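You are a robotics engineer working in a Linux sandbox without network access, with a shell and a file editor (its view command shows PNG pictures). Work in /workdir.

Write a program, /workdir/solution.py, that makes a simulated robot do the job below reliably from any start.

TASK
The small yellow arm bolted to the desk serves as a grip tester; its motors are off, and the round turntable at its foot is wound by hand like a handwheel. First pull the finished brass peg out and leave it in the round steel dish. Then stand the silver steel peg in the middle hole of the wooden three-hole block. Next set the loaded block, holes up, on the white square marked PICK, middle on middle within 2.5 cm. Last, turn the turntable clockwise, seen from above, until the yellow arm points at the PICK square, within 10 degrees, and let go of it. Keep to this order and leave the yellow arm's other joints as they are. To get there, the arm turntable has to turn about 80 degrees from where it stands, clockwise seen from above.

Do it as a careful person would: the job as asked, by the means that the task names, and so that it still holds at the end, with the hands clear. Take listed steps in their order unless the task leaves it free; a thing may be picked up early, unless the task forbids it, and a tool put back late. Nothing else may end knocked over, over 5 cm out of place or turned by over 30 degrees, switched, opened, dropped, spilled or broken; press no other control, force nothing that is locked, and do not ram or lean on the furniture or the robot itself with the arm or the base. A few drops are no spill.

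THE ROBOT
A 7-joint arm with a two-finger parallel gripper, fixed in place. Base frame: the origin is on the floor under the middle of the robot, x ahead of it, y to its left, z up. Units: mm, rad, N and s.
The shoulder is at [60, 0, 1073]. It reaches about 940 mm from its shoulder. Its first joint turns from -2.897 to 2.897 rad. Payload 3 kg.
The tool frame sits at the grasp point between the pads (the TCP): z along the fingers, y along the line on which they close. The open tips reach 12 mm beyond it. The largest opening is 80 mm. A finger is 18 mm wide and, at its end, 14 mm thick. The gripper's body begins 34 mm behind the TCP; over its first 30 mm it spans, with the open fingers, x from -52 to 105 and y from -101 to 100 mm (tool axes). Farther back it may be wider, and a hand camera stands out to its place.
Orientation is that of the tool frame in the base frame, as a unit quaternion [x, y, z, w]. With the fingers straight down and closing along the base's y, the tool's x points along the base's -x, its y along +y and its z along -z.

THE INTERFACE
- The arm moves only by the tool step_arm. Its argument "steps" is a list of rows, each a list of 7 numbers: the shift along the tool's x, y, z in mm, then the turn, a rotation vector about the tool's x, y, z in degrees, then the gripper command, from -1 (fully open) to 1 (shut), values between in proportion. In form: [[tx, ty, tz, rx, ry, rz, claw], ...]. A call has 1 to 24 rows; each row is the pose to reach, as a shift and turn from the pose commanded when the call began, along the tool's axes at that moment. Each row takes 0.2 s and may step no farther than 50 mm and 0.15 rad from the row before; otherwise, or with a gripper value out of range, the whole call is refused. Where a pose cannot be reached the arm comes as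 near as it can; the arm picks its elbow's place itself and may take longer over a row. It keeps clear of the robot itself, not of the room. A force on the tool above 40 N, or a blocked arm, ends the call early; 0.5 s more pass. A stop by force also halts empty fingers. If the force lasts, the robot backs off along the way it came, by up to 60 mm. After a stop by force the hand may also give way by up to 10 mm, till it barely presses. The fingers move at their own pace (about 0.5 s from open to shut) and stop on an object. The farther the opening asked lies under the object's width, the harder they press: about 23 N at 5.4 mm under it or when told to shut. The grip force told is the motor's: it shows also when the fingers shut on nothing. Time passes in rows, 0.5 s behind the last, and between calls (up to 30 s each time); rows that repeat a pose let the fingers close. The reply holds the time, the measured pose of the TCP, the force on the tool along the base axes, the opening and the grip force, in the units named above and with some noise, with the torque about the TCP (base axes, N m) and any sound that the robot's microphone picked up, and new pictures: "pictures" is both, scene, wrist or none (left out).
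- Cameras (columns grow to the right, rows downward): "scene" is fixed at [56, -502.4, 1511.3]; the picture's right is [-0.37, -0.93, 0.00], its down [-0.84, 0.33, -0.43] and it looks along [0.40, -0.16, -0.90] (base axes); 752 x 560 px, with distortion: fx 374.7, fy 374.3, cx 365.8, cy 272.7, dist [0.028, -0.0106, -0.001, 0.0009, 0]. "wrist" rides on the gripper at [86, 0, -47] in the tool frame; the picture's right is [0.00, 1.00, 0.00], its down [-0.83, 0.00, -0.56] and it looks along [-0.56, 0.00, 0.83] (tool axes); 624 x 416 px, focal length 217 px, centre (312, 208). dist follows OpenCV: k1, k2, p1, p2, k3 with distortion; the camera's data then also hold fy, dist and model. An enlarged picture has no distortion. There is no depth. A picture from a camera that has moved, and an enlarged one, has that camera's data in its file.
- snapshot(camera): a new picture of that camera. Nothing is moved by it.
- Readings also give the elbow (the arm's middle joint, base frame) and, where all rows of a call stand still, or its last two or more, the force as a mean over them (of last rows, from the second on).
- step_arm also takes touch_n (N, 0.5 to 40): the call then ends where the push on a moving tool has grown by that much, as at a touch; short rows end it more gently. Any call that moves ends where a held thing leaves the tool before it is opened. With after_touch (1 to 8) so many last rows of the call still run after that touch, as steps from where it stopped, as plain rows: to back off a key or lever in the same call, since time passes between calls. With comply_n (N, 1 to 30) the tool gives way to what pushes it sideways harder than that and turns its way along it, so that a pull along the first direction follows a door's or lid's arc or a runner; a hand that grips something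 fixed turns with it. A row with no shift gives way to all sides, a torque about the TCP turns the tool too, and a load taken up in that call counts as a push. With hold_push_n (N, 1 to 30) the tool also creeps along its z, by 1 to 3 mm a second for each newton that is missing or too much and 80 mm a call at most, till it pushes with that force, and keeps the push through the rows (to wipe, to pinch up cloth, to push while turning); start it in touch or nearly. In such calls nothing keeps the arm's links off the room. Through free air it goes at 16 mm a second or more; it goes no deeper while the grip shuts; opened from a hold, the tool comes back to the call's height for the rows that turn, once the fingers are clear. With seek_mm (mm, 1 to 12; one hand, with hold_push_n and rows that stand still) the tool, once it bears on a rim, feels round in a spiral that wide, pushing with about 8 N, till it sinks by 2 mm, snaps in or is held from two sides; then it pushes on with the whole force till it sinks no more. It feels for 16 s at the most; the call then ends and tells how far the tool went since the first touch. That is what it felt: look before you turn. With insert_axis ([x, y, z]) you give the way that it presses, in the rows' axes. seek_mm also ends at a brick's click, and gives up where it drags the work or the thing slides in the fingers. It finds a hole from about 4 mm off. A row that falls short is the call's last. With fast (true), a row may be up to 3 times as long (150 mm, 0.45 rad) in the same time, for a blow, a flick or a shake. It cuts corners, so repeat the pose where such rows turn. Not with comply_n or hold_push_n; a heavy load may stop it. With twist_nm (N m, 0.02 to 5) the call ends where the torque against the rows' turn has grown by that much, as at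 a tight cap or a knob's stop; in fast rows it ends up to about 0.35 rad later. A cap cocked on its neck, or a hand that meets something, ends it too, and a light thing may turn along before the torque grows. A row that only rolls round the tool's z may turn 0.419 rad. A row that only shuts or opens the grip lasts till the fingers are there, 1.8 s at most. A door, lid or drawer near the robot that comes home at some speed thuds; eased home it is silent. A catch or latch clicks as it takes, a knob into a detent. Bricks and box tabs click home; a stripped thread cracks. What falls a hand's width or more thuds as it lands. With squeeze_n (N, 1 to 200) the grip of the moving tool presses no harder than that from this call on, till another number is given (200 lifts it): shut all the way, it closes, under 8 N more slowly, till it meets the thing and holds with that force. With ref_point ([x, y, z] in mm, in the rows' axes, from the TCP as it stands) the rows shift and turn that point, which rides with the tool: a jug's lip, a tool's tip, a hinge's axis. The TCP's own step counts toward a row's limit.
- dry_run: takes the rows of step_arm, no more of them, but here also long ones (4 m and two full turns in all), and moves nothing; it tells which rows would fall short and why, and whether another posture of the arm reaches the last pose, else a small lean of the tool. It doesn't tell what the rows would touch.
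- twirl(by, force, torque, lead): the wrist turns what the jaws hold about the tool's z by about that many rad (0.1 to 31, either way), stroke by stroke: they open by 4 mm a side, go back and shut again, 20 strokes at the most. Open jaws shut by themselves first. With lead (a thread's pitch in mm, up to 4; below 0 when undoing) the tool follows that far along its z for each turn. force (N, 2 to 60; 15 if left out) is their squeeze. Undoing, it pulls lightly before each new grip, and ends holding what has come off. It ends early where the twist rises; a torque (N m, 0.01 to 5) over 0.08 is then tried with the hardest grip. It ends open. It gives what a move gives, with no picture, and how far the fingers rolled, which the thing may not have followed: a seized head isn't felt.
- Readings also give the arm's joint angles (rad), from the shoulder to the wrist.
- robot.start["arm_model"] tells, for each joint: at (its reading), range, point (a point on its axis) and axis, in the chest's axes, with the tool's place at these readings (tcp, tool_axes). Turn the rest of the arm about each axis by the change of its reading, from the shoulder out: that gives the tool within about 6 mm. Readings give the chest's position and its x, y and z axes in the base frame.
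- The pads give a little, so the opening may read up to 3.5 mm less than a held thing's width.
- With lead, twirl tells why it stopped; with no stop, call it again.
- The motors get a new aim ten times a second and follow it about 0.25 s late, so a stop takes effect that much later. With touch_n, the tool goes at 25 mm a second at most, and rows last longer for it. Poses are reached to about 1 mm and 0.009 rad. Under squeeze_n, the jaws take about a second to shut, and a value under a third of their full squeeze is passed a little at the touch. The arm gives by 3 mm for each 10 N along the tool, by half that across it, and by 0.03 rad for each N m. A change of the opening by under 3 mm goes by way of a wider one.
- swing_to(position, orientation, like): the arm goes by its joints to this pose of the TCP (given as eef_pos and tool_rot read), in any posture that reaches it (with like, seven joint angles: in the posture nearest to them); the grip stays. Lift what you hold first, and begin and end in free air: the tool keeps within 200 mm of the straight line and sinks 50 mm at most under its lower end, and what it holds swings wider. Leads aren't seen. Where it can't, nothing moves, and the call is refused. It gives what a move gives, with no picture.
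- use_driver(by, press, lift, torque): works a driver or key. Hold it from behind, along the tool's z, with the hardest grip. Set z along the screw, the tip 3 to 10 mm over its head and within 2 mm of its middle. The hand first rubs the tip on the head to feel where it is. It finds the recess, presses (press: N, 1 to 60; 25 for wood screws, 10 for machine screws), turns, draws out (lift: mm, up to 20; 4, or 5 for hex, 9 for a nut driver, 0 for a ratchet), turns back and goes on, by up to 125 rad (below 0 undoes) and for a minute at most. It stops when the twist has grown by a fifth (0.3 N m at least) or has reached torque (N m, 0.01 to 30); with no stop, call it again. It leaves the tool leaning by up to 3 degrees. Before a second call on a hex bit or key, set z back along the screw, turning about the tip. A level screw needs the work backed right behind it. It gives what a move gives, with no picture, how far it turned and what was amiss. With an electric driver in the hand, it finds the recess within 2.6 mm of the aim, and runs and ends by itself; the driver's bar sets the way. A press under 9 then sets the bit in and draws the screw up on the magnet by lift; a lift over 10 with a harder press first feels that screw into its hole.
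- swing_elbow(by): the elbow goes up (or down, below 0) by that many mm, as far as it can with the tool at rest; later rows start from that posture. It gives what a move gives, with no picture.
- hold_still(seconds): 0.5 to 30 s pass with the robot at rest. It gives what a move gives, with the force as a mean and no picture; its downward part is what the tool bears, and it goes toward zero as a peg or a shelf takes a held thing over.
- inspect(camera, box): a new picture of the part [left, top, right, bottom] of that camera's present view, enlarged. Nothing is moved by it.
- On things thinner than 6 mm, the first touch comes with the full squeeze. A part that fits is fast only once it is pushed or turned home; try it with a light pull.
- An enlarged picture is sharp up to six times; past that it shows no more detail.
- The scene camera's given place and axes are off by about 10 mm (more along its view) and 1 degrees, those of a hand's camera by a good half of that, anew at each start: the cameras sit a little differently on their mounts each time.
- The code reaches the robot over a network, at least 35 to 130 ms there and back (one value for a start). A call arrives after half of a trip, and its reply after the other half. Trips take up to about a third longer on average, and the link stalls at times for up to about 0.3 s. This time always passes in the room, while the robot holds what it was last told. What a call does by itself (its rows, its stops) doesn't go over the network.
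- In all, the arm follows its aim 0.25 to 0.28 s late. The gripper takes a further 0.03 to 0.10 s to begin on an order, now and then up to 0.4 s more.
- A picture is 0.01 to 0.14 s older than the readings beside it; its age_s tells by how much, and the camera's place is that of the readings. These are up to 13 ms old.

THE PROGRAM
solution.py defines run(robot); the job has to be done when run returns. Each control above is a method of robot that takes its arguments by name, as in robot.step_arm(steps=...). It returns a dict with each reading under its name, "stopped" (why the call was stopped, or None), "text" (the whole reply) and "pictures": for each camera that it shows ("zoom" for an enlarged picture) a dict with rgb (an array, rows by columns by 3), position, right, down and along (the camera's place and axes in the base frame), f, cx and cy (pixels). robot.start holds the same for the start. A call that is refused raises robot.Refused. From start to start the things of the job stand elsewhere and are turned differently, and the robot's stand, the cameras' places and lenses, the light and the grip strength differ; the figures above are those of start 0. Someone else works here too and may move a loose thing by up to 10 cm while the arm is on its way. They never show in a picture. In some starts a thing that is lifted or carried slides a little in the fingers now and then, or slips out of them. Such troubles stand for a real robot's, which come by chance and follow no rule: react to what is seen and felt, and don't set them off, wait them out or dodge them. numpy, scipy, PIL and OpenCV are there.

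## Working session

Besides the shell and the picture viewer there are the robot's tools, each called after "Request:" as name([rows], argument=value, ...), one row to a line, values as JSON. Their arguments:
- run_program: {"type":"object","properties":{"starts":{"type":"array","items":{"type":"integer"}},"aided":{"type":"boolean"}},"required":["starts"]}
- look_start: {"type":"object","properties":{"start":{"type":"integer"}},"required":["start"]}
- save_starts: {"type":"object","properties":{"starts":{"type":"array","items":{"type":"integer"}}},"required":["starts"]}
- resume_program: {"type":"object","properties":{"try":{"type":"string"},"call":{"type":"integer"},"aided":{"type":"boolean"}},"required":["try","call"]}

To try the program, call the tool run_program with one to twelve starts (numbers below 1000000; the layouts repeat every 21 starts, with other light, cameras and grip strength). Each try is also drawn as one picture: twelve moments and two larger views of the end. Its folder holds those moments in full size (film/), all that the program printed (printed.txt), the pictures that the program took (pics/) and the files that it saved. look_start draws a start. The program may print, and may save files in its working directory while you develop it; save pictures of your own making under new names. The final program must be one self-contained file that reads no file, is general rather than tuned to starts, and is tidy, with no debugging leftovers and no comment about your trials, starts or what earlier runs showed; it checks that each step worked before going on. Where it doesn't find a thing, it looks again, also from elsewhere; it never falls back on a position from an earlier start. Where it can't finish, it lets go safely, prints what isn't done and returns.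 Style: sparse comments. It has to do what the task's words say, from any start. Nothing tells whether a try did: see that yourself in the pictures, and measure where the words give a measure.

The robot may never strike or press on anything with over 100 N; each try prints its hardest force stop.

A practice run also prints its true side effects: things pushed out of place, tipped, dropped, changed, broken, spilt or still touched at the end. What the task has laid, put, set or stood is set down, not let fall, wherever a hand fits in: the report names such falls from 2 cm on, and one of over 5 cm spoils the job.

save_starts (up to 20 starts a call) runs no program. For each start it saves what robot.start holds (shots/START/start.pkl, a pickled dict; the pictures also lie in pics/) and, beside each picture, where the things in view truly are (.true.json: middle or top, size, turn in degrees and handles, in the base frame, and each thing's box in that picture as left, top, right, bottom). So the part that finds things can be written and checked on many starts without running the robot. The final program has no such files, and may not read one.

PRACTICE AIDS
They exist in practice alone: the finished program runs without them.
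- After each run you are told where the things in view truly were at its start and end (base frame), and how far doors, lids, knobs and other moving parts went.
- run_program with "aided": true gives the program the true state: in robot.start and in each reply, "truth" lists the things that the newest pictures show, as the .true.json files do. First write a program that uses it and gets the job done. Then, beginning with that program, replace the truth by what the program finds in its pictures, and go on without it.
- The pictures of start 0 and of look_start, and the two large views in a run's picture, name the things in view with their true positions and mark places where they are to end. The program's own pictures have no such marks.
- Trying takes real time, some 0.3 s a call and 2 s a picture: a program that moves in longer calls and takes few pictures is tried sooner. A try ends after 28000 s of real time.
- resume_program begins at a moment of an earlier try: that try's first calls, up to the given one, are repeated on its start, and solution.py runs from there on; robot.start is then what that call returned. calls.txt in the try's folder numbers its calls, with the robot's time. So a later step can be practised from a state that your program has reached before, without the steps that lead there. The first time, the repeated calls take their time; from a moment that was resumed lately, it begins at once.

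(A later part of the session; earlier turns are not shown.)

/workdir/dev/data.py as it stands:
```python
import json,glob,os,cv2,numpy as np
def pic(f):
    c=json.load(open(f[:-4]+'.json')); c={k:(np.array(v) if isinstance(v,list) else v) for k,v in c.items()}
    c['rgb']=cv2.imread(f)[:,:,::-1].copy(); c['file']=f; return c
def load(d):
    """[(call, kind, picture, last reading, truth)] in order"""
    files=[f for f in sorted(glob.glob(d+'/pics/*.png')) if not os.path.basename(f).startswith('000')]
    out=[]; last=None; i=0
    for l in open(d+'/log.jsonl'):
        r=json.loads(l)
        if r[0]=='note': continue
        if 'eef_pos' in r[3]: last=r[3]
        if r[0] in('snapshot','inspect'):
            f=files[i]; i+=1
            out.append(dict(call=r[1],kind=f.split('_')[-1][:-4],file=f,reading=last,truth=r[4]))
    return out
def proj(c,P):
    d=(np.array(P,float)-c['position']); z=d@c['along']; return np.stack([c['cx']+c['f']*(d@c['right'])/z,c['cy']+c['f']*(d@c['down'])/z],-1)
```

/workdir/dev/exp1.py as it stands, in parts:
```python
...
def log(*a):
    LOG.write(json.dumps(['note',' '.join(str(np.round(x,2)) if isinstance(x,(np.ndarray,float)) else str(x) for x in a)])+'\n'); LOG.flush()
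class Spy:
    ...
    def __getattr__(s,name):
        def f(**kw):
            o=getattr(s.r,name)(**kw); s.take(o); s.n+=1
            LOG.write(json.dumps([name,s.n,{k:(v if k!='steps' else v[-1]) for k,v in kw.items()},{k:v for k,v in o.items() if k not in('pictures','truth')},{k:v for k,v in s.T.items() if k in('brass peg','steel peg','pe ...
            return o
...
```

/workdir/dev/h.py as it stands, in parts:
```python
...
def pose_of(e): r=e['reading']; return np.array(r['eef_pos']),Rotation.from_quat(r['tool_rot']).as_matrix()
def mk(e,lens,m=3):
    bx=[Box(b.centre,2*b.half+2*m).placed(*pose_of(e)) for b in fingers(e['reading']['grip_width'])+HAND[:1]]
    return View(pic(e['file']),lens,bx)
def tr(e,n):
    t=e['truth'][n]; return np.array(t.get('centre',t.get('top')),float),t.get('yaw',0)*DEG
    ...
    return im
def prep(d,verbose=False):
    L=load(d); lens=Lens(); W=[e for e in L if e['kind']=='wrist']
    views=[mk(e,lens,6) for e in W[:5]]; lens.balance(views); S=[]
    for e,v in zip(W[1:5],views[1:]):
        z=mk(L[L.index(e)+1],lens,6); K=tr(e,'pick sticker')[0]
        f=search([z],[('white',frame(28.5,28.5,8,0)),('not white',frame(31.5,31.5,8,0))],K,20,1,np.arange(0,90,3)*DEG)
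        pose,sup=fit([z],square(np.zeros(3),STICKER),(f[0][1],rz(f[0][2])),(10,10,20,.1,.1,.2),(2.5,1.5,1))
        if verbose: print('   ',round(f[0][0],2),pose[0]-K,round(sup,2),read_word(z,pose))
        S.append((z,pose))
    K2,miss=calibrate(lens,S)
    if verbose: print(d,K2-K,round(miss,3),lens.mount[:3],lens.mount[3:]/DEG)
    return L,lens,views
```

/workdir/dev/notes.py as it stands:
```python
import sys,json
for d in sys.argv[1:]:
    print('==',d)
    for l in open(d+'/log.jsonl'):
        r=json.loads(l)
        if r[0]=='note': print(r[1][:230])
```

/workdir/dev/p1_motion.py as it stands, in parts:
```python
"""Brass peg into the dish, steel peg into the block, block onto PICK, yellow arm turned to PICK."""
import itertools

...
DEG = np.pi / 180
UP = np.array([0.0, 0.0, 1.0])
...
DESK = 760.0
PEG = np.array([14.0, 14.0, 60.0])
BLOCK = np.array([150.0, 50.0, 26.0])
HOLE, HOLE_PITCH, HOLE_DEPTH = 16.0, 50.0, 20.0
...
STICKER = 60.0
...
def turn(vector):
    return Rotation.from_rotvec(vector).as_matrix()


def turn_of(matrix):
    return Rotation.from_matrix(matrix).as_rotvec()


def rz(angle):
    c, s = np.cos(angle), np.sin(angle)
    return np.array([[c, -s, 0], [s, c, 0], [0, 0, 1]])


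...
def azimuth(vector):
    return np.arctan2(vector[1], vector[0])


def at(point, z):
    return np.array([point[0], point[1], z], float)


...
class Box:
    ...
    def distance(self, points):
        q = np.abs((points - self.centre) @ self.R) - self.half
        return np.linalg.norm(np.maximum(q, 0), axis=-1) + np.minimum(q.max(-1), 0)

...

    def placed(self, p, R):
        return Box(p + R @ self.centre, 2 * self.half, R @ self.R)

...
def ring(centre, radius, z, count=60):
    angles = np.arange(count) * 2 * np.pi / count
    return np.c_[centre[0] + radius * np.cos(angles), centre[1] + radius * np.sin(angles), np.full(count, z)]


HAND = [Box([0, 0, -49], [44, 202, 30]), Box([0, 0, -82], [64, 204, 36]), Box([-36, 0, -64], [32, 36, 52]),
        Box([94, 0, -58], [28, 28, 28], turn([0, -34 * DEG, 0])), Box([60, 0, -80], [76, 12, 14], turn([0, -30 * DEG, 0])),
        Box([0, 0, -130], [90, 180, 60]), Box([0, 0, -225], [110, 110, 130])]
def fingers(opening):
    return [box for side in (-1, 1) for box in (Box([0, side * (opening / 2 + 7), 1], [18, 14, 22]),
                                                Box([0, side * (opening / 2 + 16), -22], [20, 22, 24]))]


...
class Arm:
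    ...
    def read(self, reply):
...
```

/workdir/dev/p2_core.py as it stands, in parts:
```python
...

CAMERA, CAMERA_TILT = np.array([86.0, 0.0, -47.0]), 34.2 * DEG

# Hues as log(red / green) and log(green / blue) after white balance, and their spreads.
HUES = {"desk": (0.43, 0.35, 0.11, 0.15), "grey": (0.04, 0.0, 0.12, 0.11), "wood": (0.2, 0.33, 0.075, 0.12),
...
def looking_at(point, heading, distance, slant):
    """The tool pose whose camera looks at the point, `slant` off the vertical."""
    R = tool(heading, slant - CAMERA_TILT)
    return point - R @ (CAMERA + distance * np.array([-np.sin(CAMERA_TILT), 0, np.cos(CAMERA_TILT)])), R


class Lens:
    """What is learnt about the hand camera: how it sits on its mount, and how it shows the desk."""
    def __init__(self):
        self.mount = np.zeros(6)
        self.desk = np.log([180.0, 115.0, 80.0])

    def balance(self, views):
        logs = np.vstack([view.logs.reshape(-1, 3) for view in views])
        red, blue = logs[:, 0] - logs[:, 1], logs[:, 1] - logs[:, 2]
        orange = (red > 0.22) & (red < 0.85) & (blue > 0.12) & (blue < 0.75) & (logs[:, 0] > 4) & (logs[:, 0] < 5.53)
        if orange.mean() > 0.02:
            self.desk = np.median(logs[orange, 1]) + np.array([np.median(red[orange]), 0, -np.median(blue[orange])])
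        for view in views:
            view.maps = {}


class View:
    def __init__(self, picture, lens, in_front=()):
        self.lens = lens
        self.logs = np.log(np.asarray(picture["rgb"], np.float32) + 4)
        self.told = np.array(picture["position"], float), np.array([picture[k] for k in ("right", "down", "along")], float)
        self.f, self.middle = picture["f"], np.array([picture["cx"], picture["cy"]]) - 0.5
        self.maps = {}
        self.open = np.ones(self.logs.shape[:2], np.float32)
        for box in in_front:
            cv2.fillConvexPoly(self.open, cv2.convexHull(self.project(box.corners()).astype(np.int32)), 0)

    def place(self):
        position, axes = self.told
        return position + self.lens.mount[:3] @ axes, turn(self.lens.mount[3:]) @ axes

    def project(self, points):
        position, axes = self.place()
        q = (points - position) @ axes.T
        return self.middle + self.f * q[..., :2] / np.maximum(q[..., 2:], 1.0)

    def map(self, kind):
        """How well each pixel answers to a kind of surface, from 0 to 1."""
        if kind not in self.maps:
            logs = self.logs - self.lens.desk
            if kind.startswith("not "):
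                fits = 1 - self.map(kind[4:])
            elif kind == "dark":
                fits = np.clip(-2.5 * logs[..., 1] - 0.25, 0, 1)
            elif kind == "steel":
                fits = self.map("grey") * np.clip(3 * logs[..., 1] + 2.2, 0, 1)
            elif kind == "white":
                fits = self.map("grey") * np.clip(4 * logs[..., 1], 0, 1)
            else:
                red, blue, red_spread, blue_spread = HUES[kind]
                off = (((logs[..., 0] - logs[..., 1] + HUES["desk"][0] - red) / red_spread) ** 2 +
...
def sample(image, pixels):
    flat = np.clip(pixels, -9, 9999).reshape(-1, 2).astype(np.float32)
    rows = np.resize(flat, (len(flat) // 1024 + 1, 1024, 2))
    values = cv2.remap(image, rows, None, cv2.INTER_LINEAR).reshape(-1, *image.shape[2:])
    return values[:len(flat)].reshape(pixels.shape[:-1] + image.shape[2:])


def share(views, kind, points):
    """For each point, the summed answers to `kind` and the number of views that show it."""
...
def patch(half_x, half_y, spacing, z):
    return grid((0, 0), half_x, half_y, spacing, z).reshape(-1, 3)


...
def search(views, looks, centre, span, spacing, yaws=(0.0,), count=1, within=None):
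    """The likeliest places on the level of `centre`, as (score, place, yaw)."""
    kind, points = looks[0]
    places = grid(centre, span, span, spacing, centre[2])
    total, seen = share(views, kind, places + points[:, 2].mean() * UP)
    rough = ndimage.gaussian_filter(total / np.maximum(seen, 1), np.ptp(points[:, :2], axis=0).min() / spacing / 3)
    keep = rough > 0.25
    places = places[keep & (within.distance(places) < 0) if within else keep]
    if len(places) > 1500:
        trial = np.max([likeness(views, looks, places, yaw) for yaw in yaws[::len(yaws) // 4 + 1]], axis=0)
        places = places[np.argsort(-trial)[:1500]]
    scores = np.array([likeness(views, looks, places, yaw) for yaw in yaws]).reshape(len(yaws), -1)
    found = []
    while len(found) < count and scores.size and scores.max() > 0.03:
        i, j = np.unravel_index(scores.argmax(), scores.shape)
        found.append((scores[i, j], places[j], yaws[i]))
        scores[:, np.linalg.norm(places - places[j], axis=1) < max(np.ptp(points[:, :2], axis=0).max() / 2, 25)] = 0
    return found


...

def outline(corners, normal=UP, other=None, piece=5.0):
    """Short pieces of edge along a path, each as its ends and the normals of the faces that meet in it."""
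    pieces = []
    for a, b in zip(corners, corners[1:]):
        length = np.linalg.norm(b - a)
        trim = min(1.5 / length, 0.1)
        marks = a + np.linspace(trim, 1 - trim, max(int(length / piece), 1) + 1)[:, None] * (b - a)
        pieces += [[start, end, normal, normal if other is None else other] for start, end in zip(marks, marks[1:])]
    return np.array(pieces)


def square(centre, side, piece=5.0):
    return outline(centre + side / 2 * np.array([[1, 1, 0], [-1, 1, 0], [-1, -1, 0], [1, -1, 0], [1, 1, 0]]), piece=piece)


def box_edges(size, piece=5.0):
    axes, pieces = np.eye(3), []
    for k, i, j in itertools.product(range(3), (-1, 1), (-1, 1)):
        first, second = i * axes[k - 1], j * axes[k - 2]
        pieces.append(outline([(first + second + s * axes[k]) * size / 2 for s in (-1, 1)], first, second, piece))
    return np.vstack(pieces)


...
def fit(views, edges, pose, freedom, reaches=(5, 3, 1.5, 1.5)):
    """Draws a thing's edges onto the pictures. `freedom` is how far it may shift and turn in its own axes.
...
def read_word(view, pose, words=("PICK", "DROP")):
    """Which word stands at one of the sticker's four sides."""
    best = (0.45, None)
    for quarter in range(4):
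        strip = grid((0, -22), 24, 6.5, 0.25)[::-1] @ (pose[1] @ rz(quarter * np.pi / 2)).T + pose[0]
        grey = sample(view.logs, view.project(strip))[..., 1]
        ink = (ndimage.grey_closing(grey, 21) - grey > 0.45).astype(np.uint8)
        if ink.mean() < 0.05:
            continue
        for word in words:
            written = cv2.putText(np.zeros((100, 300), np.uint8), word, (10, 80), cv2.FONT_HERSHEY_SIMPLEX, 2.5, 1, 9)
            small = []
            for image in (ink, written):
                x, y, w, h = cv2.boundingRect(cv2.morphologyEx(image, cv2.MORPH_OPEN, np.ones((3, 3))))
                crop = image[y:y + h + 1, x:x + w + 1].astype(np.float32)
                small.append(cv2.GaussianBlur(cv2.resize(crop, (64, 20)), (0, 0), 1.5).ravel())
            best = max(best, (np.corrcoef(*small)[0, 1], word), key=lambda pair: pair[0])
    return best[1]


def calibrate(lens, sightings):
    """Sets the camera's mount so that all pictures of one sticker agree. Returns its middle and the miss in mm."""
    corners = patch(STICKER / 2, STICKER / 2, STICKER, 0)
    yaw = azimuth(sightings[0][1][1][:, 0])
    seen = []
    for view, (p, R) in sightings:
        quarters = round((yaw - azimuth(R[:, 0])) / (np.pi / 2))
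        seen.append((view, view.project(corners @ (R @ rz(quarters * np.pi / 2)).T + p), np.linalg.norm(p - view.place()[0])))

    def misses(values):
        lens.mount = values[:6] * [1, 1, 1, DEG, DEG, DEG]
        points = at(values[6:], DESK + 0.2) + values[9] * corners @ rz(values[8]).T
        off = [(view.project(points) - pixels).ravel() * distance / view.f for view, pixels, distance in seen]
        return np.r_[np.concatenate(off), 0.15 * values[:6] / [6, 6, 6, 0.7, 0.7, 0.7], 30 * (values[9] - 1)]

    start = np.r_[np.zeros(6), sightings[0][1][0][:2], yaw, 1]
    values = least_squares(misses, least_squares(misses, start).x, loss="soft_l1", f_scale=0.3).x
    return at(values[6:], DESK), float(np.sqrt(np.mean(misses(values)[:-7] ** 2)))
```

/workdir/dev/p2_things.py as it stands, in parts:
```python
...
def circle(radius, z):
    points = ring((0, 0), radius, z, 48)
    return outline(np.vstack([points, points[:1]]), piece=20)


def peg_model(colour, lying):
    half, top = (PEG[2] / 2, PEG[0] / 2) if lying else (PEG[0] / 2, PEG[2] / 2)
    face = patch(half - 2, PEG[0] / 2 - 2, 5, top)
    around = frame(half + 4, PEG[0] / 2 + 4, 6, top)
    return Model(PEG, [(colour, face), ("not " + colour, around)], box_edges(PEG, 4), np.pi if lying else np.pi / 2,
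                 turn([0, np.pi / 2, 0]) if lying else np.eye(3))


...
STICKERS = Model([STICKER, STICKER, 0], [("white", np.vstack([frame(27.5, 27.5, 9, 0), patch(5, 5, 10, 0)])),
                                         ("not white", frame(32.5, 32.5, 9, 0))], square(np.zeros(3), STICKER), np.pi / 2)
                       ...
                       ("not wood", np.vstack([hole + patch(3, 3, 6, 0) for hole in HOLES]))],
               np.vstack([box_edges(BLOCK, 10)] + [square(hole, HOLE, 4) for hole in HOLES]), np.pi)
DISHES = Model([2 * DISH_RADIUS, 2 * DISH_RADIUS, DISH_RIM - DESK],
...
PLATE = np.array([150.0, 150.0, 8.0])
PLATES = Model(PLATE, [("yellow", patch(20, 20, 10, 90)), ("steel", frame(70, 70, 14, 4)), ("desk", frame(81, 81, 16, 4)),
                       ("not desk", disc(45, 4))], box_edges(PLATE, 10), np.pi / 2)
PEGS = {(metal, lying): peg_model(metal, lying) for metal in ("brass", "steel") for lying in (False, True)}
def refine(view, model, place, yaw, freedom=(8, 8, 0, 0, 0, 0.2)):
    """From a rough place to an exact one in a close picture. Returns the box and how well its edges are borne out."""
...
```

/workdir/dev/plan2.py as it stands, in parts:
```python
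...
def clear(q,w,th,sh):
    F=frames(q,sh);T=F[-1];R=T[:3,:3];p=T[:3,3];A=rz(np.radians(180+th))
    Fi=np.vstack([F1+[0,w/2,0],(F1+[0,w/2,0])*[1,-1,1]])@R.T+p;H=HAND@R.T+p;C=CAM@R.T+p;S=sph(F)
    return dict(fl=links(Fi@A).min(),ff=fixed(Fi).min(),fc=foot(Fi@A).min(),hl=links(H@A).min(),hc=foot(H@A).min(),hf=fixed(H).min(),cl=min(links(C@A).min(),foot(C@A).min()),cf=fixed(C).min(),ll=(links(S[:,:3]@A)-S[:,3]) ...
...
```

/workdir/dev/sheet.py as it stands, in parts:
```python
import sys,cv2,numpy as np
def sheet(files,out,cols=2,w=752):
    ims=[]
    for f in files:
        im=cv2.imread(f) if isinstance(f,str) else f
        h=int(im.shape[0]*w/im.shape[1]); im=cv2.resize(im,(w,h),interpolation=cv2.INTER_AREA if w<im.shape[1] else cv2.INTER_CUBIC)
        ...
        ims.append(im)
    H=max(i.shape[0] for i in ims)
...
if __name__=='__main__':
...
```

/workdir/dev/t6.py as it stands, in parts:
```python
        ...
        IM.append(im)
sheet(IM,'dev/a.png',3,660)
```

```bash
cd /workdir && python3 dev/notes.py runs/009_start4 | tr -s ' ' | cut -c1-130; python3 dev/notes.py runs/009_start29 | tr -s ' ' | cut -c1-50 | head -22
```

```text
== runs/009_start4
view [ 0.42 -0.88 0.07] [0.3 0.17 0.14]
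view [ 0.95 0.64 -0.38] [ 0.06 0.19 -0.07]
view [-0.34 0.5 -1.12] [0.07 0.08 0.15]
view [-0.29 1.1 0.1 ] [ 0.13 -0.05 0.15]
view [0.1 0.59 0. ] [ 0.04 0.04 -0.01]
view [ 0.29 -0.1 -0.3 ] [ 0.19 0.2 -0.09]
hover [-0.3 0.2 -0.7]
[0, 0, -15] [ 0.2 0.2 -0.2] [ 0.11 0.34 -0. ] [ 737. 372. -506. 2155. 286. 684. 37.]
[0, 0, -3] [ 0.2 0.3 -0.4] [ 0.11 0.34 -0.11] [ 735. 377. -503. 2155. 291. 677. 31.]
[0, 0, 0] [ 0.2 0.3 -0.2] [ 0.11 0.34 -0. ] [ 735. 377. -503. 2155. 291. 677. 31.]
[0, 1, 0] [-0.2 0.7 -0.3] [ 0.11 0.34 -0.11] [ 737. 377. -503. 2155. 291. 677. 35.]
[0, 0, -3] [-0.1 0.7 -0.4] [ 0.11 0.34 -0. ] [ 733. 384. -499. 2155. 297. 672. 31.]
[0, -2, 0] [-0.4 -0.3 -0.5] [ 0.11 0.34 -0. ] [ 730. 382. -499. 2159. 295. 670. 26.]
[0, 0, -3] [0.2 0.3 0.2] [ 0.11 0.34 -0. ] [ 728. 387. -496. 2155. 300. 667. 24.]
[1.5, 0, 0] [0.1 0.5 0. ] [0.11 0.34 0. ] [ 726. 393. -494. 2150. 300. 670. 24.]
[0, 0, -3] [-0.1 0.5 0.1] [0.11 0.34 0. ] [ 723. 398. -490. 2150. 305. 663. 21.]
[-1.5, 1, 0] [0.1 0.2 0.2] [ 0.11 0.34 -0. ] [ 724. 396. -490. 2155. 305. 661. 23.]
[0, 0, -3] [ 0.1 0.3 -0.5] [ 0.11 0.34 -0. ] [ 721. 403. -487. 2154. 309. 654. 19.]
[0, 0, -10] [ 0.2 0.3 -0.2] [ 0.11 0.34 -0.11] [ 712. 424. -473. 2154. 326. 637. 9.]
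[0, 0, 40] [0.3 0.7 0.4] [ 0.11 0.34 -0. ] [ 738. 337. -510. 2152. 253. 712. 59.]
hover [ 0.1 -0.6 -0.3]
[0, 0, -15] [ 0.3 -0.3 0.4] [-0. 0.16 -0.08] [ 485. 333. -253. 2161. 133. 665. -1429.]
[0, 0, -3] [ 0.2 -0.4 -0.1] [-0.08 0.24 -0.08] [ 483. 340. -251. 2162. 136. 658. -1433.]
[0, 0, 0] [ 0.2 -0.3 0.2] [-0.08 0.24 -0. ] [ 483. 340. -251. 2162. 136. 658. -1433.]
[0, 1, 0] [0. 0.2 0.3] [-0.08 0.24 -0. ] [ 485. 340. -251. 2161. 134. 658. -1429.]
[0, 0, -3] [ 0.3 0.1 -0.1] [-0.08 0.24 -0.08] [ 483. 347. -250. 2161. 138. 651. -1431.]
[0, -2, 0] [ 0.3 0.8 -0.2] [-0. 0.16 -0. ] [ 482. 347. -250. 2162. 138. 651. -1435.]
[0, 0, -3] [0. 0.3 0.4] [-0.08 0.24 -0. ] [ 480. 351. -248. 2164. 140. 646. -1436.]
[1.5, 0, 0] [-0.2 0.2 0.2] [-0.08 0.24 0. ] [ 478. 354. -248. 2159. 141. 648. -1436.]
[0, 0, -3] [-0.4 0.3 0.2] [0. 0.16 0. ] [ 513. 363. -279. 2159. 164. 642. -1454.]
[-1.5, 1, 0] [ 0. -0.1 0.4] [-0.08 0.24 -0. ] [ 513. 361. -279. 2162. 164. 641. -1450.]
[0, 0, -3] [0.1 0. 0.1] [-0.08 0.24 -0. ] [ 511. 367. -278. 2162. 166. 635. -1452.]
[0, 0, -10] [0.1 0. 0.2] [-0.08 0.24 -0. ] [ 506. 389. -269. 2161. 176. 614. -1459.]
[0, 0, 40] [0.2 0.4 0. ] [-0.08 0.24 -0. ] [ 515. 307. -284. 2157. 131. 696. -1428.]
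hover [ 0.5 0.4 -0.4]
[0, 0, -15] [ 0.5 0.4 -0.8] [-0. -0.11 0. ] [ 284. 325. -52. 2166. 26. 651. -2927.]
[0, 0, -3] [ 0.4 0.5 -0.7] [-0.11 -0.11 0. ] [ 284. 330. -51. 2166. 26. 644. -2927.]
[0, 0, 0] [ 0.4 0.5 -0.5] [-0. -0.11 0. ] [ 284. 330. -51. 2166. 26. 644. -2927.]
[0, 1, 0] [ 0. 0.9 -0.7] [-0.11 -0.11 0. ] [ 286. 330. -51. 2166. 24. 644. -2923.]
[0, 0, -3] [ 0.1 0.7 -0.1] [-0.11 -0.11 0. ] [ 286. 335. -51. 2166. 26. 641. -2923.]
[0, -2, 0] [0.6 0.9 0.1] [-0. -0.11 0.11] [ 283. 335. -51. 2166. 26. 641. -2929.]
[0, 0, -3] [ 0.4 0.8 -0.1] [-0.11 -0.11 0. ] [ 281. 342. -49. 2166. 26. 634. -2929.]
[1.5, 0, 0] [-0.2 0.3 -0.1] [-0. -0.11 0. ] [ 281. 342. -49. 2164. 26. 635. -2930.]
[0, 0, -3] [-0.1 0.4 -0.1] [-0. -0.11 0. ] [ 279. 349. -49. 2164. 26. 628. -2930.]
[-1.5, 1, 0] [0.7 1. 0.1] [-0. -0.11 0. ] [ 283. 349. -47. 2166. 26. 627. -2927.]
[0, 0, -3] [ 0.8 0.7 -0.6] [-0. -0.11 0. ] [ 281. 356. -47. 2166. 26. 620. -2927.]
[0, 0, -10] [-0.4 0.6 0.1] [-0.11 -0.11 0. ] [ 278. 374. -44. 2169. 26. 599. -2927.]
[0, 0, 40] [-0.3 0.3 -0.1] [-0. -0.11 0. ] [ 274. 291. -40. 2166. 17. 682. -2920.]
hover [-0.3 0.7 -0.5]
== runs/009_start29
view [ 0.81 -4.67 -0.53] [ 0.05 0.01 -0.12]
view [ 0.72 -1.52 1.32] [ 0.15 -0.04 -0.14]
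view [-0.52 -2.48 0.08] [ 0.35 -0.24 -0.09]
view [ 0.21 -1.5 1.9 ] [ 0.2 -0.38 0.22]
view [-0.3 -0.11 0.9 ] [ 0.38 0.05 -0.09]
view [-0.31 -0.1 1.1 ] [ 0.28 -0.16 -0.25]
hover [-1.9 1. 1.6]
[0, 0, -15] [-0.6 0.6 1.5] [ 0.23 0. -0. ] [ 824. 
[0, 0, -3] [-0.3 0.5 1.1] [0.34 0. 0.11] [ 845. 39
[0, 0, 0] [-0.3 0.5 1.2] [ 0.23 0. -0. ] [ 845. 39
[0, 1, 0] [-0.3 -0.5 1.2] [ 0.23 0. -0. ] [ 845. 3
[0, 0, -3] [ 0.7 -0.9 0.8] [ 0.23 0. -0. ] [ 838. 
[0, -2, 0] [0.5 0.2 0.7] [ 0.34 -0. 0. ] [ 836. 40
[0, 0, -3] [0.3 0.2 0.3] [ 0.23 -0. 0. ] [ 831. 41
[1.5, 0, 0] [-0.1 0.3 0.4] [0.34 0. 0. ] [ 829. 41
[0, 0, -3] [ 0.9 0.5 -0.8] [0.23 0. 0.11] [ 822. 4
[-1.5, 1, 0] [ 0.3 -0.4 0.4] [ 0.34 0. -0. ] [ 827
[0, 0, -3] [ 0.1 -0.5 0.8] [0.23 0. 0.11] [ 822. 4
[0, 0, -10] [0.4 0.3 1.1] [ 0.23 0. -0. ] [ 808. 4
[0, 0, 40] [ 0.7 1.2 -0.1] [0.34 0. 0.11] [ 852. 3
hover [-1.7 -0.6 1.2]
```

```bash
cd /workdir && cat > dev/t9.py <<'E'
import json,glob,numpy as np
from scipy.spatial.transform import Rotation as Rot
np.set_printoptions(precision=1,suppress=True,linewidth=200)
for d in sorted(glob.glob('runs/008_*')):
    out={}
    for l in open(d+'/log.jsonl'):
        r=json.loads(l)
        if r[0]!='step_arm' or r[3]['gripper_force']<10 or r[3]['grip_width']<5: continue
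        o=r[3]; p=np.array(o['eef_pos']); y=Rot.from_quat(o['tool_rot']).as_matrix()[:,1]
        n=min(('brass peg','steel peg'),key=lambda n:np.linalg.norm(p-r[4][n]['centre'])) if o['grip_width']<20 else 'peg block'
        y=y*np.sign(y[np.abs(y).argmax()])
        out.setdefault((n[:5],tuple(np.round(y[:2],1))),[]).append((p-r[4][n]['centre'])@y)
    print(d,' '.join('%s(%.1f,%.1f) %.1f'%(k[0],*k[1],np.mean(v)) for k,v in out.items()))
E
python3 dev/t9.py
```

```text
runs/008_start1 brass(0.0,1.0) -0.1 brass(0.9,0.5) -0.0 steel(0.0,1.0) 0.1 peg b(1.0,-0.0) 0.0
runs/008_start2 brass(-0.0,1.0) 0.0 steel(-0.0,1.0) 0.2 peg b(1.0,0.0) -0.0
runs/008_start4 brass(1.0,-0.0) 0.3 brass(-0.4,0.8) -0.3 brass(0.8,0.6) 0.7 brass(0.9,0.5) 0.1 steel(-0.0,1.0) -0.0
runs/008_start5 brass(0.0,1.0) -0.1 brass(0.3,1.0) -0.1 steel(0.0,1.0) -0.0 peg b(1.0,0.0) 0.1
runs/008_start7 brass(0.0,1.0) 0.2 steel(0.0,1.0) -0.2 peg b(1.0,0.0) -0.0
runs/008_start8 brass(1.0,-0.0) -0.0 brass(0.3,0.9) -0.2 brass(0.3,1.0) -0.2 steel(-0.0,1.0) 0.1 peg b(1.0,-0.0) 0.3
```

```bash
cd /workdir && cat > dev/t10.py <<'E'
import os; os.environ['PARTS']='p1_motion p2_core p2_things'
exec(open('dev/h.py').read())
for d in ['runs/009_start4','runs/009_start29']:
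    L=load(d); print(d)
    for e in L[:14:2]:
        c=pic(e['file']); p,R=pose_of(e); A=np.array([c['right'],c['down'],c['along']])@R
        N=np.array([[0,1,0],[-np.cos(CAMERA_TILT),0,-np.sin(CAMERA_TILT)],[-np.sin(CAMERA_TILT),0,np.cos(CAMERA_TILT)]])
        print('  ',e['kind'],(c['position']-p)@R,turn_of(A@N.T)/DEG,c['age_s'])
import pickle
print({(pickle.load(open(f'shots/{s}/start.pkl','rb'))['pictures']['wrist']['f'],)+pickle.load(open(f'shots/{s}/start.pkl','rb'))['pictures']['wrist']['rgb'].shape for s in range(21)})
print(pickle.load(open(f'shots/4/start.pkl','rb'))['text'][:2500])
E
python3 dev/t10.py
```

```text
runs/009_start4
   wrist [ 87.06   0.85 -47.09] [ 0.1  -0.17  0.09] 0.047
   zoom [ 87.42   1.88 -47.17] [0.07 0.2  0.02] 0.038
   zoom [ 86.62  -1.57 -46.8 ] [-0.07  0.01  0.06] 0.021
   zoom [ 85.76   1.19 -47.67] [ 0.08 -0.11  0.02] 0.047
   zoom [ 84.44  -0.4  -47.33] [ 0.05 -0.01  0.  ] 0.042
   zoom [ 85.64   1.43 -47.12] [ 0.09  0.06 -0.13] 0.036
   zoom [ 87.33   1.01 -46.6 ] [0.07 0.16 0.12] 0.025
runs/009_start29
   wrist [ 85.13  -0.42 -47.4 ] [ 0.09 -0.03 -0.  ] 0.104
   zoom [ 84.95   0.71 -47.1 ] [ 0.03 -0.14  0.06] 0.109
   zoom [ 86.7    0.92 -46.78] [ 0.01 -0.    0.12] 0.107
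   zoom [ 85.13  -1.13 -47.92] [ 0.   -0.16  0.22] 0.09
   zoom [ 86.31  -0.72 -46.22] [0.08 0.04 0.03] 0.102
   zoom [ 85.53  -0.85 -47.31] [ 0.12 -0.07  0.14] 0.091
   zoom [ 85.1    0.6  -47.17] [ 0.06 -0.13  0.13] 0.09
{(217.3, 416, 624, 3)}
clock: 0.0
eef_pos: [346.7, 339.7, 1090.1]
tool_rot: [0.0, 1.0, 0.0, 0.0]
contact_force: [0.2, 0.0, 1.3]
ft_torque: [-0.03, 0.01, 0.03]
grip_width: 80.0
gripper_force: 0.0
joint angles: [0.866, -0.326, 0.003, 2.37, 0.002, 1.098, 0.869]
elbow: [47.7, -18.0, 1396.4]
chest position: [-0.1, -0.0, 1073.0]
chest axes: [[1.0, 0.0, 0.0], [0.0, 1.0, 0.0], [0.0, 0.0, 1.0]]
```

```bash
cd /workdir && cat > dev/t10.py <<'E'
import os; os.environ['PARTS']='p1_motion p2_core p2_things'
exec(open('dev/h.py').read())
N=np.array([[0,1,0],[-.827,0,-.562],[-.562,0,.827]]); 
import pickle
c=pickle.load(open(f'shots/3/start.pkl','rb'))['pictures']['wrist']; print(np.degrees(np.arctan2(c['along'][0],-c['along'][2])))
t=34.19*DEG; N=np.array([[0,1,0],[-np.cos(t),0,-np.sin(t)],[-np.sin(t),0,np.cos(t)]])
for d in sorted(glob.glob('runs/008_*')):
    L=[e for e in load(d) if e['kind']!='scene']; O=[];P=[];Q=[]
    for e in L:
        c=pic(e['file']); p,R=pose_of(e); A=np.array([c['right'],c['down'],c['along']])
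        O.append(c['position']-p-R@CAMERA); P.append(p); Q.append(turn_of(A.T@N@R.T)/DEG)
    O,P,Q=map(np.array,(O,P,Q)); G=np.linalg.lstsq(np.c_[(P-P.mean(0))/100,np.ones(len(P))],O,rcond=None)[0]
    print(d,'off',np.median(O,0),'mad',np.median(np.abs(O-np.median(O,0)),0),'rot',np.median(Q,0),'mad',np.median(np.abs(Q),0),'grad/100mm',G[:3].ravel())
E
python3 dev/t10.py
```

```text
34.19220317013912
runs/008_start1 off [-0.14  0.91  0.23] mad [0.14 0.14 0.21] rot [ 0.06 -0.09 -0.04] mad [0.07 0.09 0.06] grad/100mm [-0.1  -0.03 -0.16  0.01 -0.02 -0.1  -0.04  0.11 -0.07]
runs/008_start2 off [-0.94 -0.2   0.19] mad [0.15 0.2  0.23] rot [-0.11 -0.03 -0.  ] mad [0.11 0.06 0.07] grad/100mm [-0.13  0.06 -0.18  0.03  0.05 -0.03 -0.   -0.02  0.03]
runs/008_start4 off [-1.26  0.26  0.09] mad [0.05 0.23 0.16] rot [-0.04  0.04  0.02] mad [0.05 0.06 0.09] grad/100mm [-0.08 -0.23 -0.19 -0.02 -0.17 -0.04 -0.11 -0.14 -0.21]
runs/008_start5 off [-0.91  0.03  0.14] mad [0.22 0.25 0.16] rot [ 0.03 -0.05 -0.03] mad [0.06 0.06 0.03] grad/100mm [-0.1  -0.05 -0.05 -0.02  0.03  0.06  0.08  0.1   0.03]
runs/008_start7 off [-0.32 -1.01 -0.  ] mad [0.21 0.18 0.12] rot [-0.01 -0.06  0.01] mad [0.03 0.06 0.04] grad/100mm [-0.07 -0.05 -0.   -0.04  0.06  0.09  0.08 -0.01  0.04]
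runs/008_start8 off [0.32 1.4  0.12] mad [0.18 0.15 0.12] rot [0.03 0.11 0.03] mad [0.05 0.11 0.05] grad/100mm [-0.23 -0.07 -0.02 -0.04 -0.02  0.01 -0.13 -0.09 -0.02]
```

```bash
cd /workdir && python3 - <<'E'
s=open('dev/p2_core.py').read()
s=s.replace('''CAMERA, CAMERA_TILT = np.array([86.0, 0.0, -47.0]), 34.2 * DEG
''','''CAMERA, CAMERA_TILT = np.array([86.0, 0.0, -47.0]), 34.2 * DEG
CAMERA_AXES = rz(-np.pi / 2).T.T @ turn([0, CAMERA_TILT, 0])
'''.replace('rz(-np.pi / 2).T.T','rz(-np.pi / 2)'))
s=s.replace("return point - R @ (CAMERA + distance * np.array([-np.sin(CAMERA_TILT), 0, np.cos(CAMERA_TILT)])), R","return point - R @ (CAMERA + distance * CAMERA_AXES[2]), R")
s=s.replace('''        self.mount = np.zeros(6)
''','''        self.mount, self.offset, self.offsets = np.zeros(6), np.zeros(6), []
''')
a=s.index('class View:'); b=s.index('    def project(')
s=s[:a]+'''class View:
    """A picture of the hand camera, taken with the tool at `pose`."""

    def __init__(self, picture, lens, pose):
        self.lens, self.pose, self.maps = lens, pose, {}
        self.logs = np.log(np.asarray(picture["rgb"], np.float32) + 4)
        self.open = np.ones(self.logs.shape[:2], np.float32)
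        self.f, self.middle = picture["f"], np.array([picture["cx"], picture["cy"]]) - 0.5
        self.position = np.array(picture["position"], float)
        self.axes = np.array([picture[key] for key in ("right", "down", "along")], float)
        lens.offsets.append(np.r_[self.position - pose[0] - pose[1] @ CAMERA, turn_of(self.axes.T @ CAMERA_AXES @ pose[1].T)])

    def behind(self, boxes, margin):
        """The same picture without what these boxes on the tool hide."""
        view = copy.copy(self)
        view.open = self.open.copy()
        for box in boxes:
            corners = self.project(box.grown(margin).placed(*self.pose).corners()).clip(-9999, 9999)
            cv2.fillConvexPoly(view.open, cv2.convexHull(corners.astype(np.int32)), 0)
        return view

    def place(self):
        offset, mount = self.lens.offset, self.lens.mount
        axes = self.axes @ turn(offset[3:])
        return self.position - offset[:3] + mount[:3] @ axes, turn(mount[3:]) @ axes

'''+s[b:]
s=s.replace('''        for view in views:
            view.maps = {}
''','''        for view in views:
            view.maps.clear()
''')
s=s.replace('''    total, seen = share(views, kind, places + points[:, 2].mean() * UP)
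    rough = ndimage.gaussian_filter(total / np.maximum(seen, 1), np.ptp(points[:, :2], axis=0).min() / spacing / 3)
    keep = rough > 0.25
    places = places[keep & (within.distance(places) < 0) if within else keep]
''','''    keep = within.distance(places) < 0 if within else np.ones(places.shape[:2], bool)
    if keep.sum() > 400:
        total, seen = share(views, kind, places + points[:, 2].mean() * UP)
        keep &= ndimage.gaussian_filter(total / np.maximum(seen, 1), np.ptp(points[:, :2], axis=0).min() / spacing / 3) > 0.25
    places = places[keep]
''')
s=s.replace('''def outline(corners, normal=UP, other=None, piece=5.0):''','''def outline(corners, normal=UP, other=None, counts=(3, 8)):''').replace("max(int(length / piece), 1) + 1)","int(np.clip(length / 12, *counts)) + 1)")
s=s.replace("def square(centre, side, piece=5.0):","def square(centre, side):").replace("[1, 1, 0]]), piece=piece)","[1, 1, 0]]))")
s=s.replace("def box_edges(size, piece=5.0):","def box_edges(size):").replace("first, second, piece))","first, second))")
s=s.replace("if ink.mean() < 0.05:","if cv2.morphologyEx(ink, cv2.MORPH_OPEN, np.ones((3, 3))).mean() < 0.05:")
s=s.replace("best = max(best, (np.corrcoef(*small)[0, 1], word), key=lambda pair: pair[0])","best = max(best, (cv2.matchTemplate(*small, cv2.TM_CCOEFF_NORMED)[0, 0], word), key=lambda pair: pair[0])").replace("(0, 0), 1.5).ravel())","(0, 0), 1.5))")
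a=s.index('def calibrate')
s=s[:a]+'''def sticker_corners(view, sticker):
    """The pixels of a sticker's corners, going round it from the one that lies nearest to a fixed bearing."""
    corners = ring((0, 0), STICKER / np.sqrt(2), 0, 4) @ (sticker.R @ rz(np.pi / 4)).T
    return view.project(corners + sticker.centre)


def calibrate(lens, sightings):
    """Sets the camera's mount so that all pictures of one sticker agree. Returns its middle and the miss in mm."""
    corners = patch(STICKER / 2, STICKER / 2, STICKER, 0)
    start = sightings[0].sticker
    lens.offset = np.median(lens.offsets, axis=0)

    def misses(values):
        lens.mount = values[:6] * [1, 1, 1, DEG, DEG, DEG]
        points = at(values[6:], DESK + 0.2) + values[9] * corners @ rz(values[8]).T
        off = [(s.view.project(points) - s.pixels).ravel() * s.scale for s in sightings]
        return np.r_[np.concatenate(off), 0.15 * values[:6] / [6, 6, 6, 0.7, 0.7, 0.7], 60 * (values[9] - 1)]

    values = least_squares(misses, np.r_[np.zeros(6), start.centre[:2], azimuth(start.R[:, 0]), 1]).x
    values = least_squares(misses, values, loss="soft_l1", f_scale=0.3).x
    miss = float(np.sqrt(np.mean(misses(values)[:-7] ** 2)))
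    return Box(at(values[6:], DESK), 2 * start.half, rz(values[8])), miss
'''
a=s.index('def sticker_corners'); b=s.index('def calibrate')
s=s[:a]+'''class Sighting:
    """Where a sticker's corners lie in one picture, in the order that they have at `yaw`."""

    def __init__(self, view, sticker, yaw):
        quarters = round((yaw - azimuth(sticker.R[:, 0])) / (np.pi / 2))
        self.view, self.sticker = view, Box(sticker.centre, 2 * sticker.half, sticker.R @ rz(quarters * np.pi / 2))
        self.pixels = view.project(patch(STICKER / 2, STICKER / 2, STICKER, 0) @ self.sticker.R.T + sticker.centre)
        self.scale = np.sqrt(200 * np.linalg.norm(sticker.centre - view.position)) / view.f


'''+s[b:]
open('dev/p2_core.py','w').write(s)
m=open('dev/p1_motion.py').read().replace("import itertools","import copy\nimport itertools").replace('''    def placed(self''','''    def grown(self, margin):
        return Box(self.centre, 2 * (self.half + margin), self.R)

    def placed(self''')
open('dev/p1_motion.py','w').write(m)
s=open('dev/p2_things.py').read()
s=s.replace("np.vstack([points, points[:1]]), piece=20)","np.vstack([points, points[:1]]), counts=(1, 1))").replace("box_edges(PEG, 4)","box_edges(PEG - 0.4)").replace("box_edges(BLOCK, 10)","box_edges(BLOCK - 0.6)").replace("square(hole, HOLE, 4)","square(hole, HOLE)").replace("box_edges(PLATE, 10)","box_edges(PLATE)")
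open('dev/p2_things.py','w').write(s)
s=open('dev/h.py').read()
a=s.index('def mk('); b=s.index('def tr(')
s=s[:a]+'''def mk(e,lens,m=3):
    v=View(pic(e['file']),lens,pose_of(e))
    return v if m is None else v.behind(fingers(e['reading']['grip_width'])+HAND[:1],m)
'''+s[b:s.index('def prep')]+'''def prep(d,verbose=False,n=4):
    L=load(d); lens=Lens(); W=[e for e in L if e['kind']=='wrist']
    views=[mk(e,lens,6) for e in W[:n+1]]; lens.balance(views); S=[]
    for e,v in zip(W[1:n+1],views[1:]):
        z=mk(L[L.index(e)+1],lens,6); K=tr(e,'pick sticker')[0]
        f=search([z],STICKERS.looks,K,20,2,STICKERS.yaws)
        b,sup=refine(z,STICKERS,f[0][1],f[0][2],(10,10,20,.1,.1,.2))
        S.append(Sighting(z,b,0.)); st,miss=calibrate(lens,S)
        if verbose: print('   ',round(f[0][0],2),b.centre-K,round(sup,2),read_word(z,(b.centre,b.R)),'->',st.centre-K,round(miss,2),lens.mount[:3],lens.mount[3:]/DEG)
    return L,lens,views
'''
open('dev/h.py','w').write(s)
E
cat > dev/t8.py <<'E'
import os; os.environ['PARTS']='p1_motion p2_core p2_things'
exec(open('dev/h.py').read()); print(CAMERA_AXES); IM=[]
for d in sorted(glob.glob('runs/009_*')):
    L,lens,views=prep(d,True,6); e=L[-1]; v=mk(e,lens); tt=at(tr(e,'arm turntable')[0],0); A=rz(260*DEG)
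    for dz in (0,): 
        pose,sup=fit([v],PLATES.edges,(tt+[2,2,764],np.eye(3)),(8,8,0,0,0,.1)); print('plate',pose[0]-tt,sup)
    a,z=np.meshgrid(np.arange(-60,60,.2),np.arange(910,800,-.2)); P=np.stack([a,0*a-36,z],-1)@A.T+tt
    im=(np.exp(sample(v.logs,v.project(P)))*1.5).clip(0,255).astype(np.uint8)[...,::-1].copy()
    for k in range(0,600,50): cv2.line(im,(k,0),(k,549),(255,255,255),1); cv2.line(im,(0,k),(599,k),(255,255,255),1); cv2.putText(im,str(k//5-60),(k+2,12),0,.4,(255,0,0)); cv2.putText(im,str(910-k//5),(2,k-2),0,.4,(255,0,0))
    IM.append(im)
    x,y=np.meshgrid(np.arange(-90,90,.3),np.arange(-90,75,.3)); P=np.stack([y,x,0*x+768],-1)+tt
    im=(np.exp(sample(v.logs,v.project(P)))*1.3).clip(0,255).astype(np.uint8)[...,::-1].copy(); cv2.rectangle(im,(50,50),(550,550),(0,255,0),1); IM.append(im)
sheet(IM,'dev/a.png',2,600)
for d in sorted(glob.glob('runs/008_*')): L,lens,views=prep(d); print(d,lens.mount[:3],lens.offset[:3])
E
python3 dev/t8.py
```

```text
[[ 0.    1.    0.  ]
 [-0.83  0.   -0.56]
 [-0.56  0.    0.83]]
    1.0 [ 4.98  3.83 -8.89] 1.0 None -> [4.07 1.15 0.  ] 0.03 [ 0.01  3.35 -7.04] [0.08 0.12 0.06]
    1.0 [ 2.1  -4.8  -1.26] 1.0 PICK -> [-0.06 -0.03  0.  ] 0.02 [-0.33  1.03 -9.94] [-0.1   0.16  0.06]
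    1.0 [-0.49  0.08 -0.39] 1.0 PICK -> [-0.24 -0.12  0.  ] 0.02 [ -1.56   2.46 -10.31] [-0.28  0.02  0.28]
    1.0 [-1.87 -0.53 -2.29] 1.0 PICK -> [-0.18 -0.05  0.  ] 0.06 [ -1.93   2.04 -13.76] [-0.22 -0.02  0.4 ]
    1.0 [ 0.18 -0.67  1.34] 1.0 PICK -> [-0.15 -0.15  0.  ] 0.08 [ -1.62   1.91 -13.45] [-0.2   0.02  0.33]
    1.0 [-0.31 -0.14  0.86] 1.0 PICK -> [-0.12 -0.17  0.  ] 0.08 [ -1.68   1.78 -13.49] [-0.18  0.01  0.38]
plate [  0.46   0.39 764.  ] 0.5926186442375183
    1.0 [-1.44 -4.23  0.26] 1.0 None -> [ 1.6  -5.35  0.  ] 0.01 [-0.   -0.18  0.34] [0.12 0.15 0.08]
    1.0 [-5.57 -2.66 -0.03] 1.0 PICK -> [-0.32  0.35  0.  ] 0.02 [ 4.66 -1.07 -0.12] [ 0.14 -0.02  0.24]
    1.0 [ 0.4  -0.33  0.01] 1.0 PICK -> [-0.06 -0.05  0.  ] 0.04 [ 8.95  1.08 -0.52] [-0.09  0.53 -0.15]
    1.0 [-1.96 -1.58 -0.09] 1.0 PICK -> [0.05 0.   0.  ] 0.12 [ 7.09 -2.04 -2.39] [0.33 0.28 0.2 ]
    1.0 [ 0.3  -0.09  0.81] 1.0 PICK -> [ 0.17 -0.08  0.  ] 0.12 [ 7.26 -2.38 -2.39] [0.38 0.31 0.16]
    1.0 [-0.25 -0.16  0.48] 1.0 PICK -> [ 0.1  -0.06  0.  ] 0.11 [ 7.3  -2.25 -2.39] [0.35 0.31 0.14]
plate [  1.78   0.96 764.  ] 0.48781394958496094
runs/008_start1 [-4.02 -4.05 -3.83] [-0.19  1.    0.24]
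runs/008_start2 [ 5.95  2.7  -1.92] [-1.04 -0.27  0.28]
runs/008_start4 [ 7.49 -1.75 -1.69] [-1.39  0.26  0.09]
runs/008_start5 [-3.71  0.1  -6.45] [-0.77  0.27  0.29]
runs/008_start7 [ 2.41  1.25 -4.83] [-0.39 -1.06 -0.  ]
runs/008_start8 [2.32 2.42 3.45] [0.16 1.36 0.06]
```

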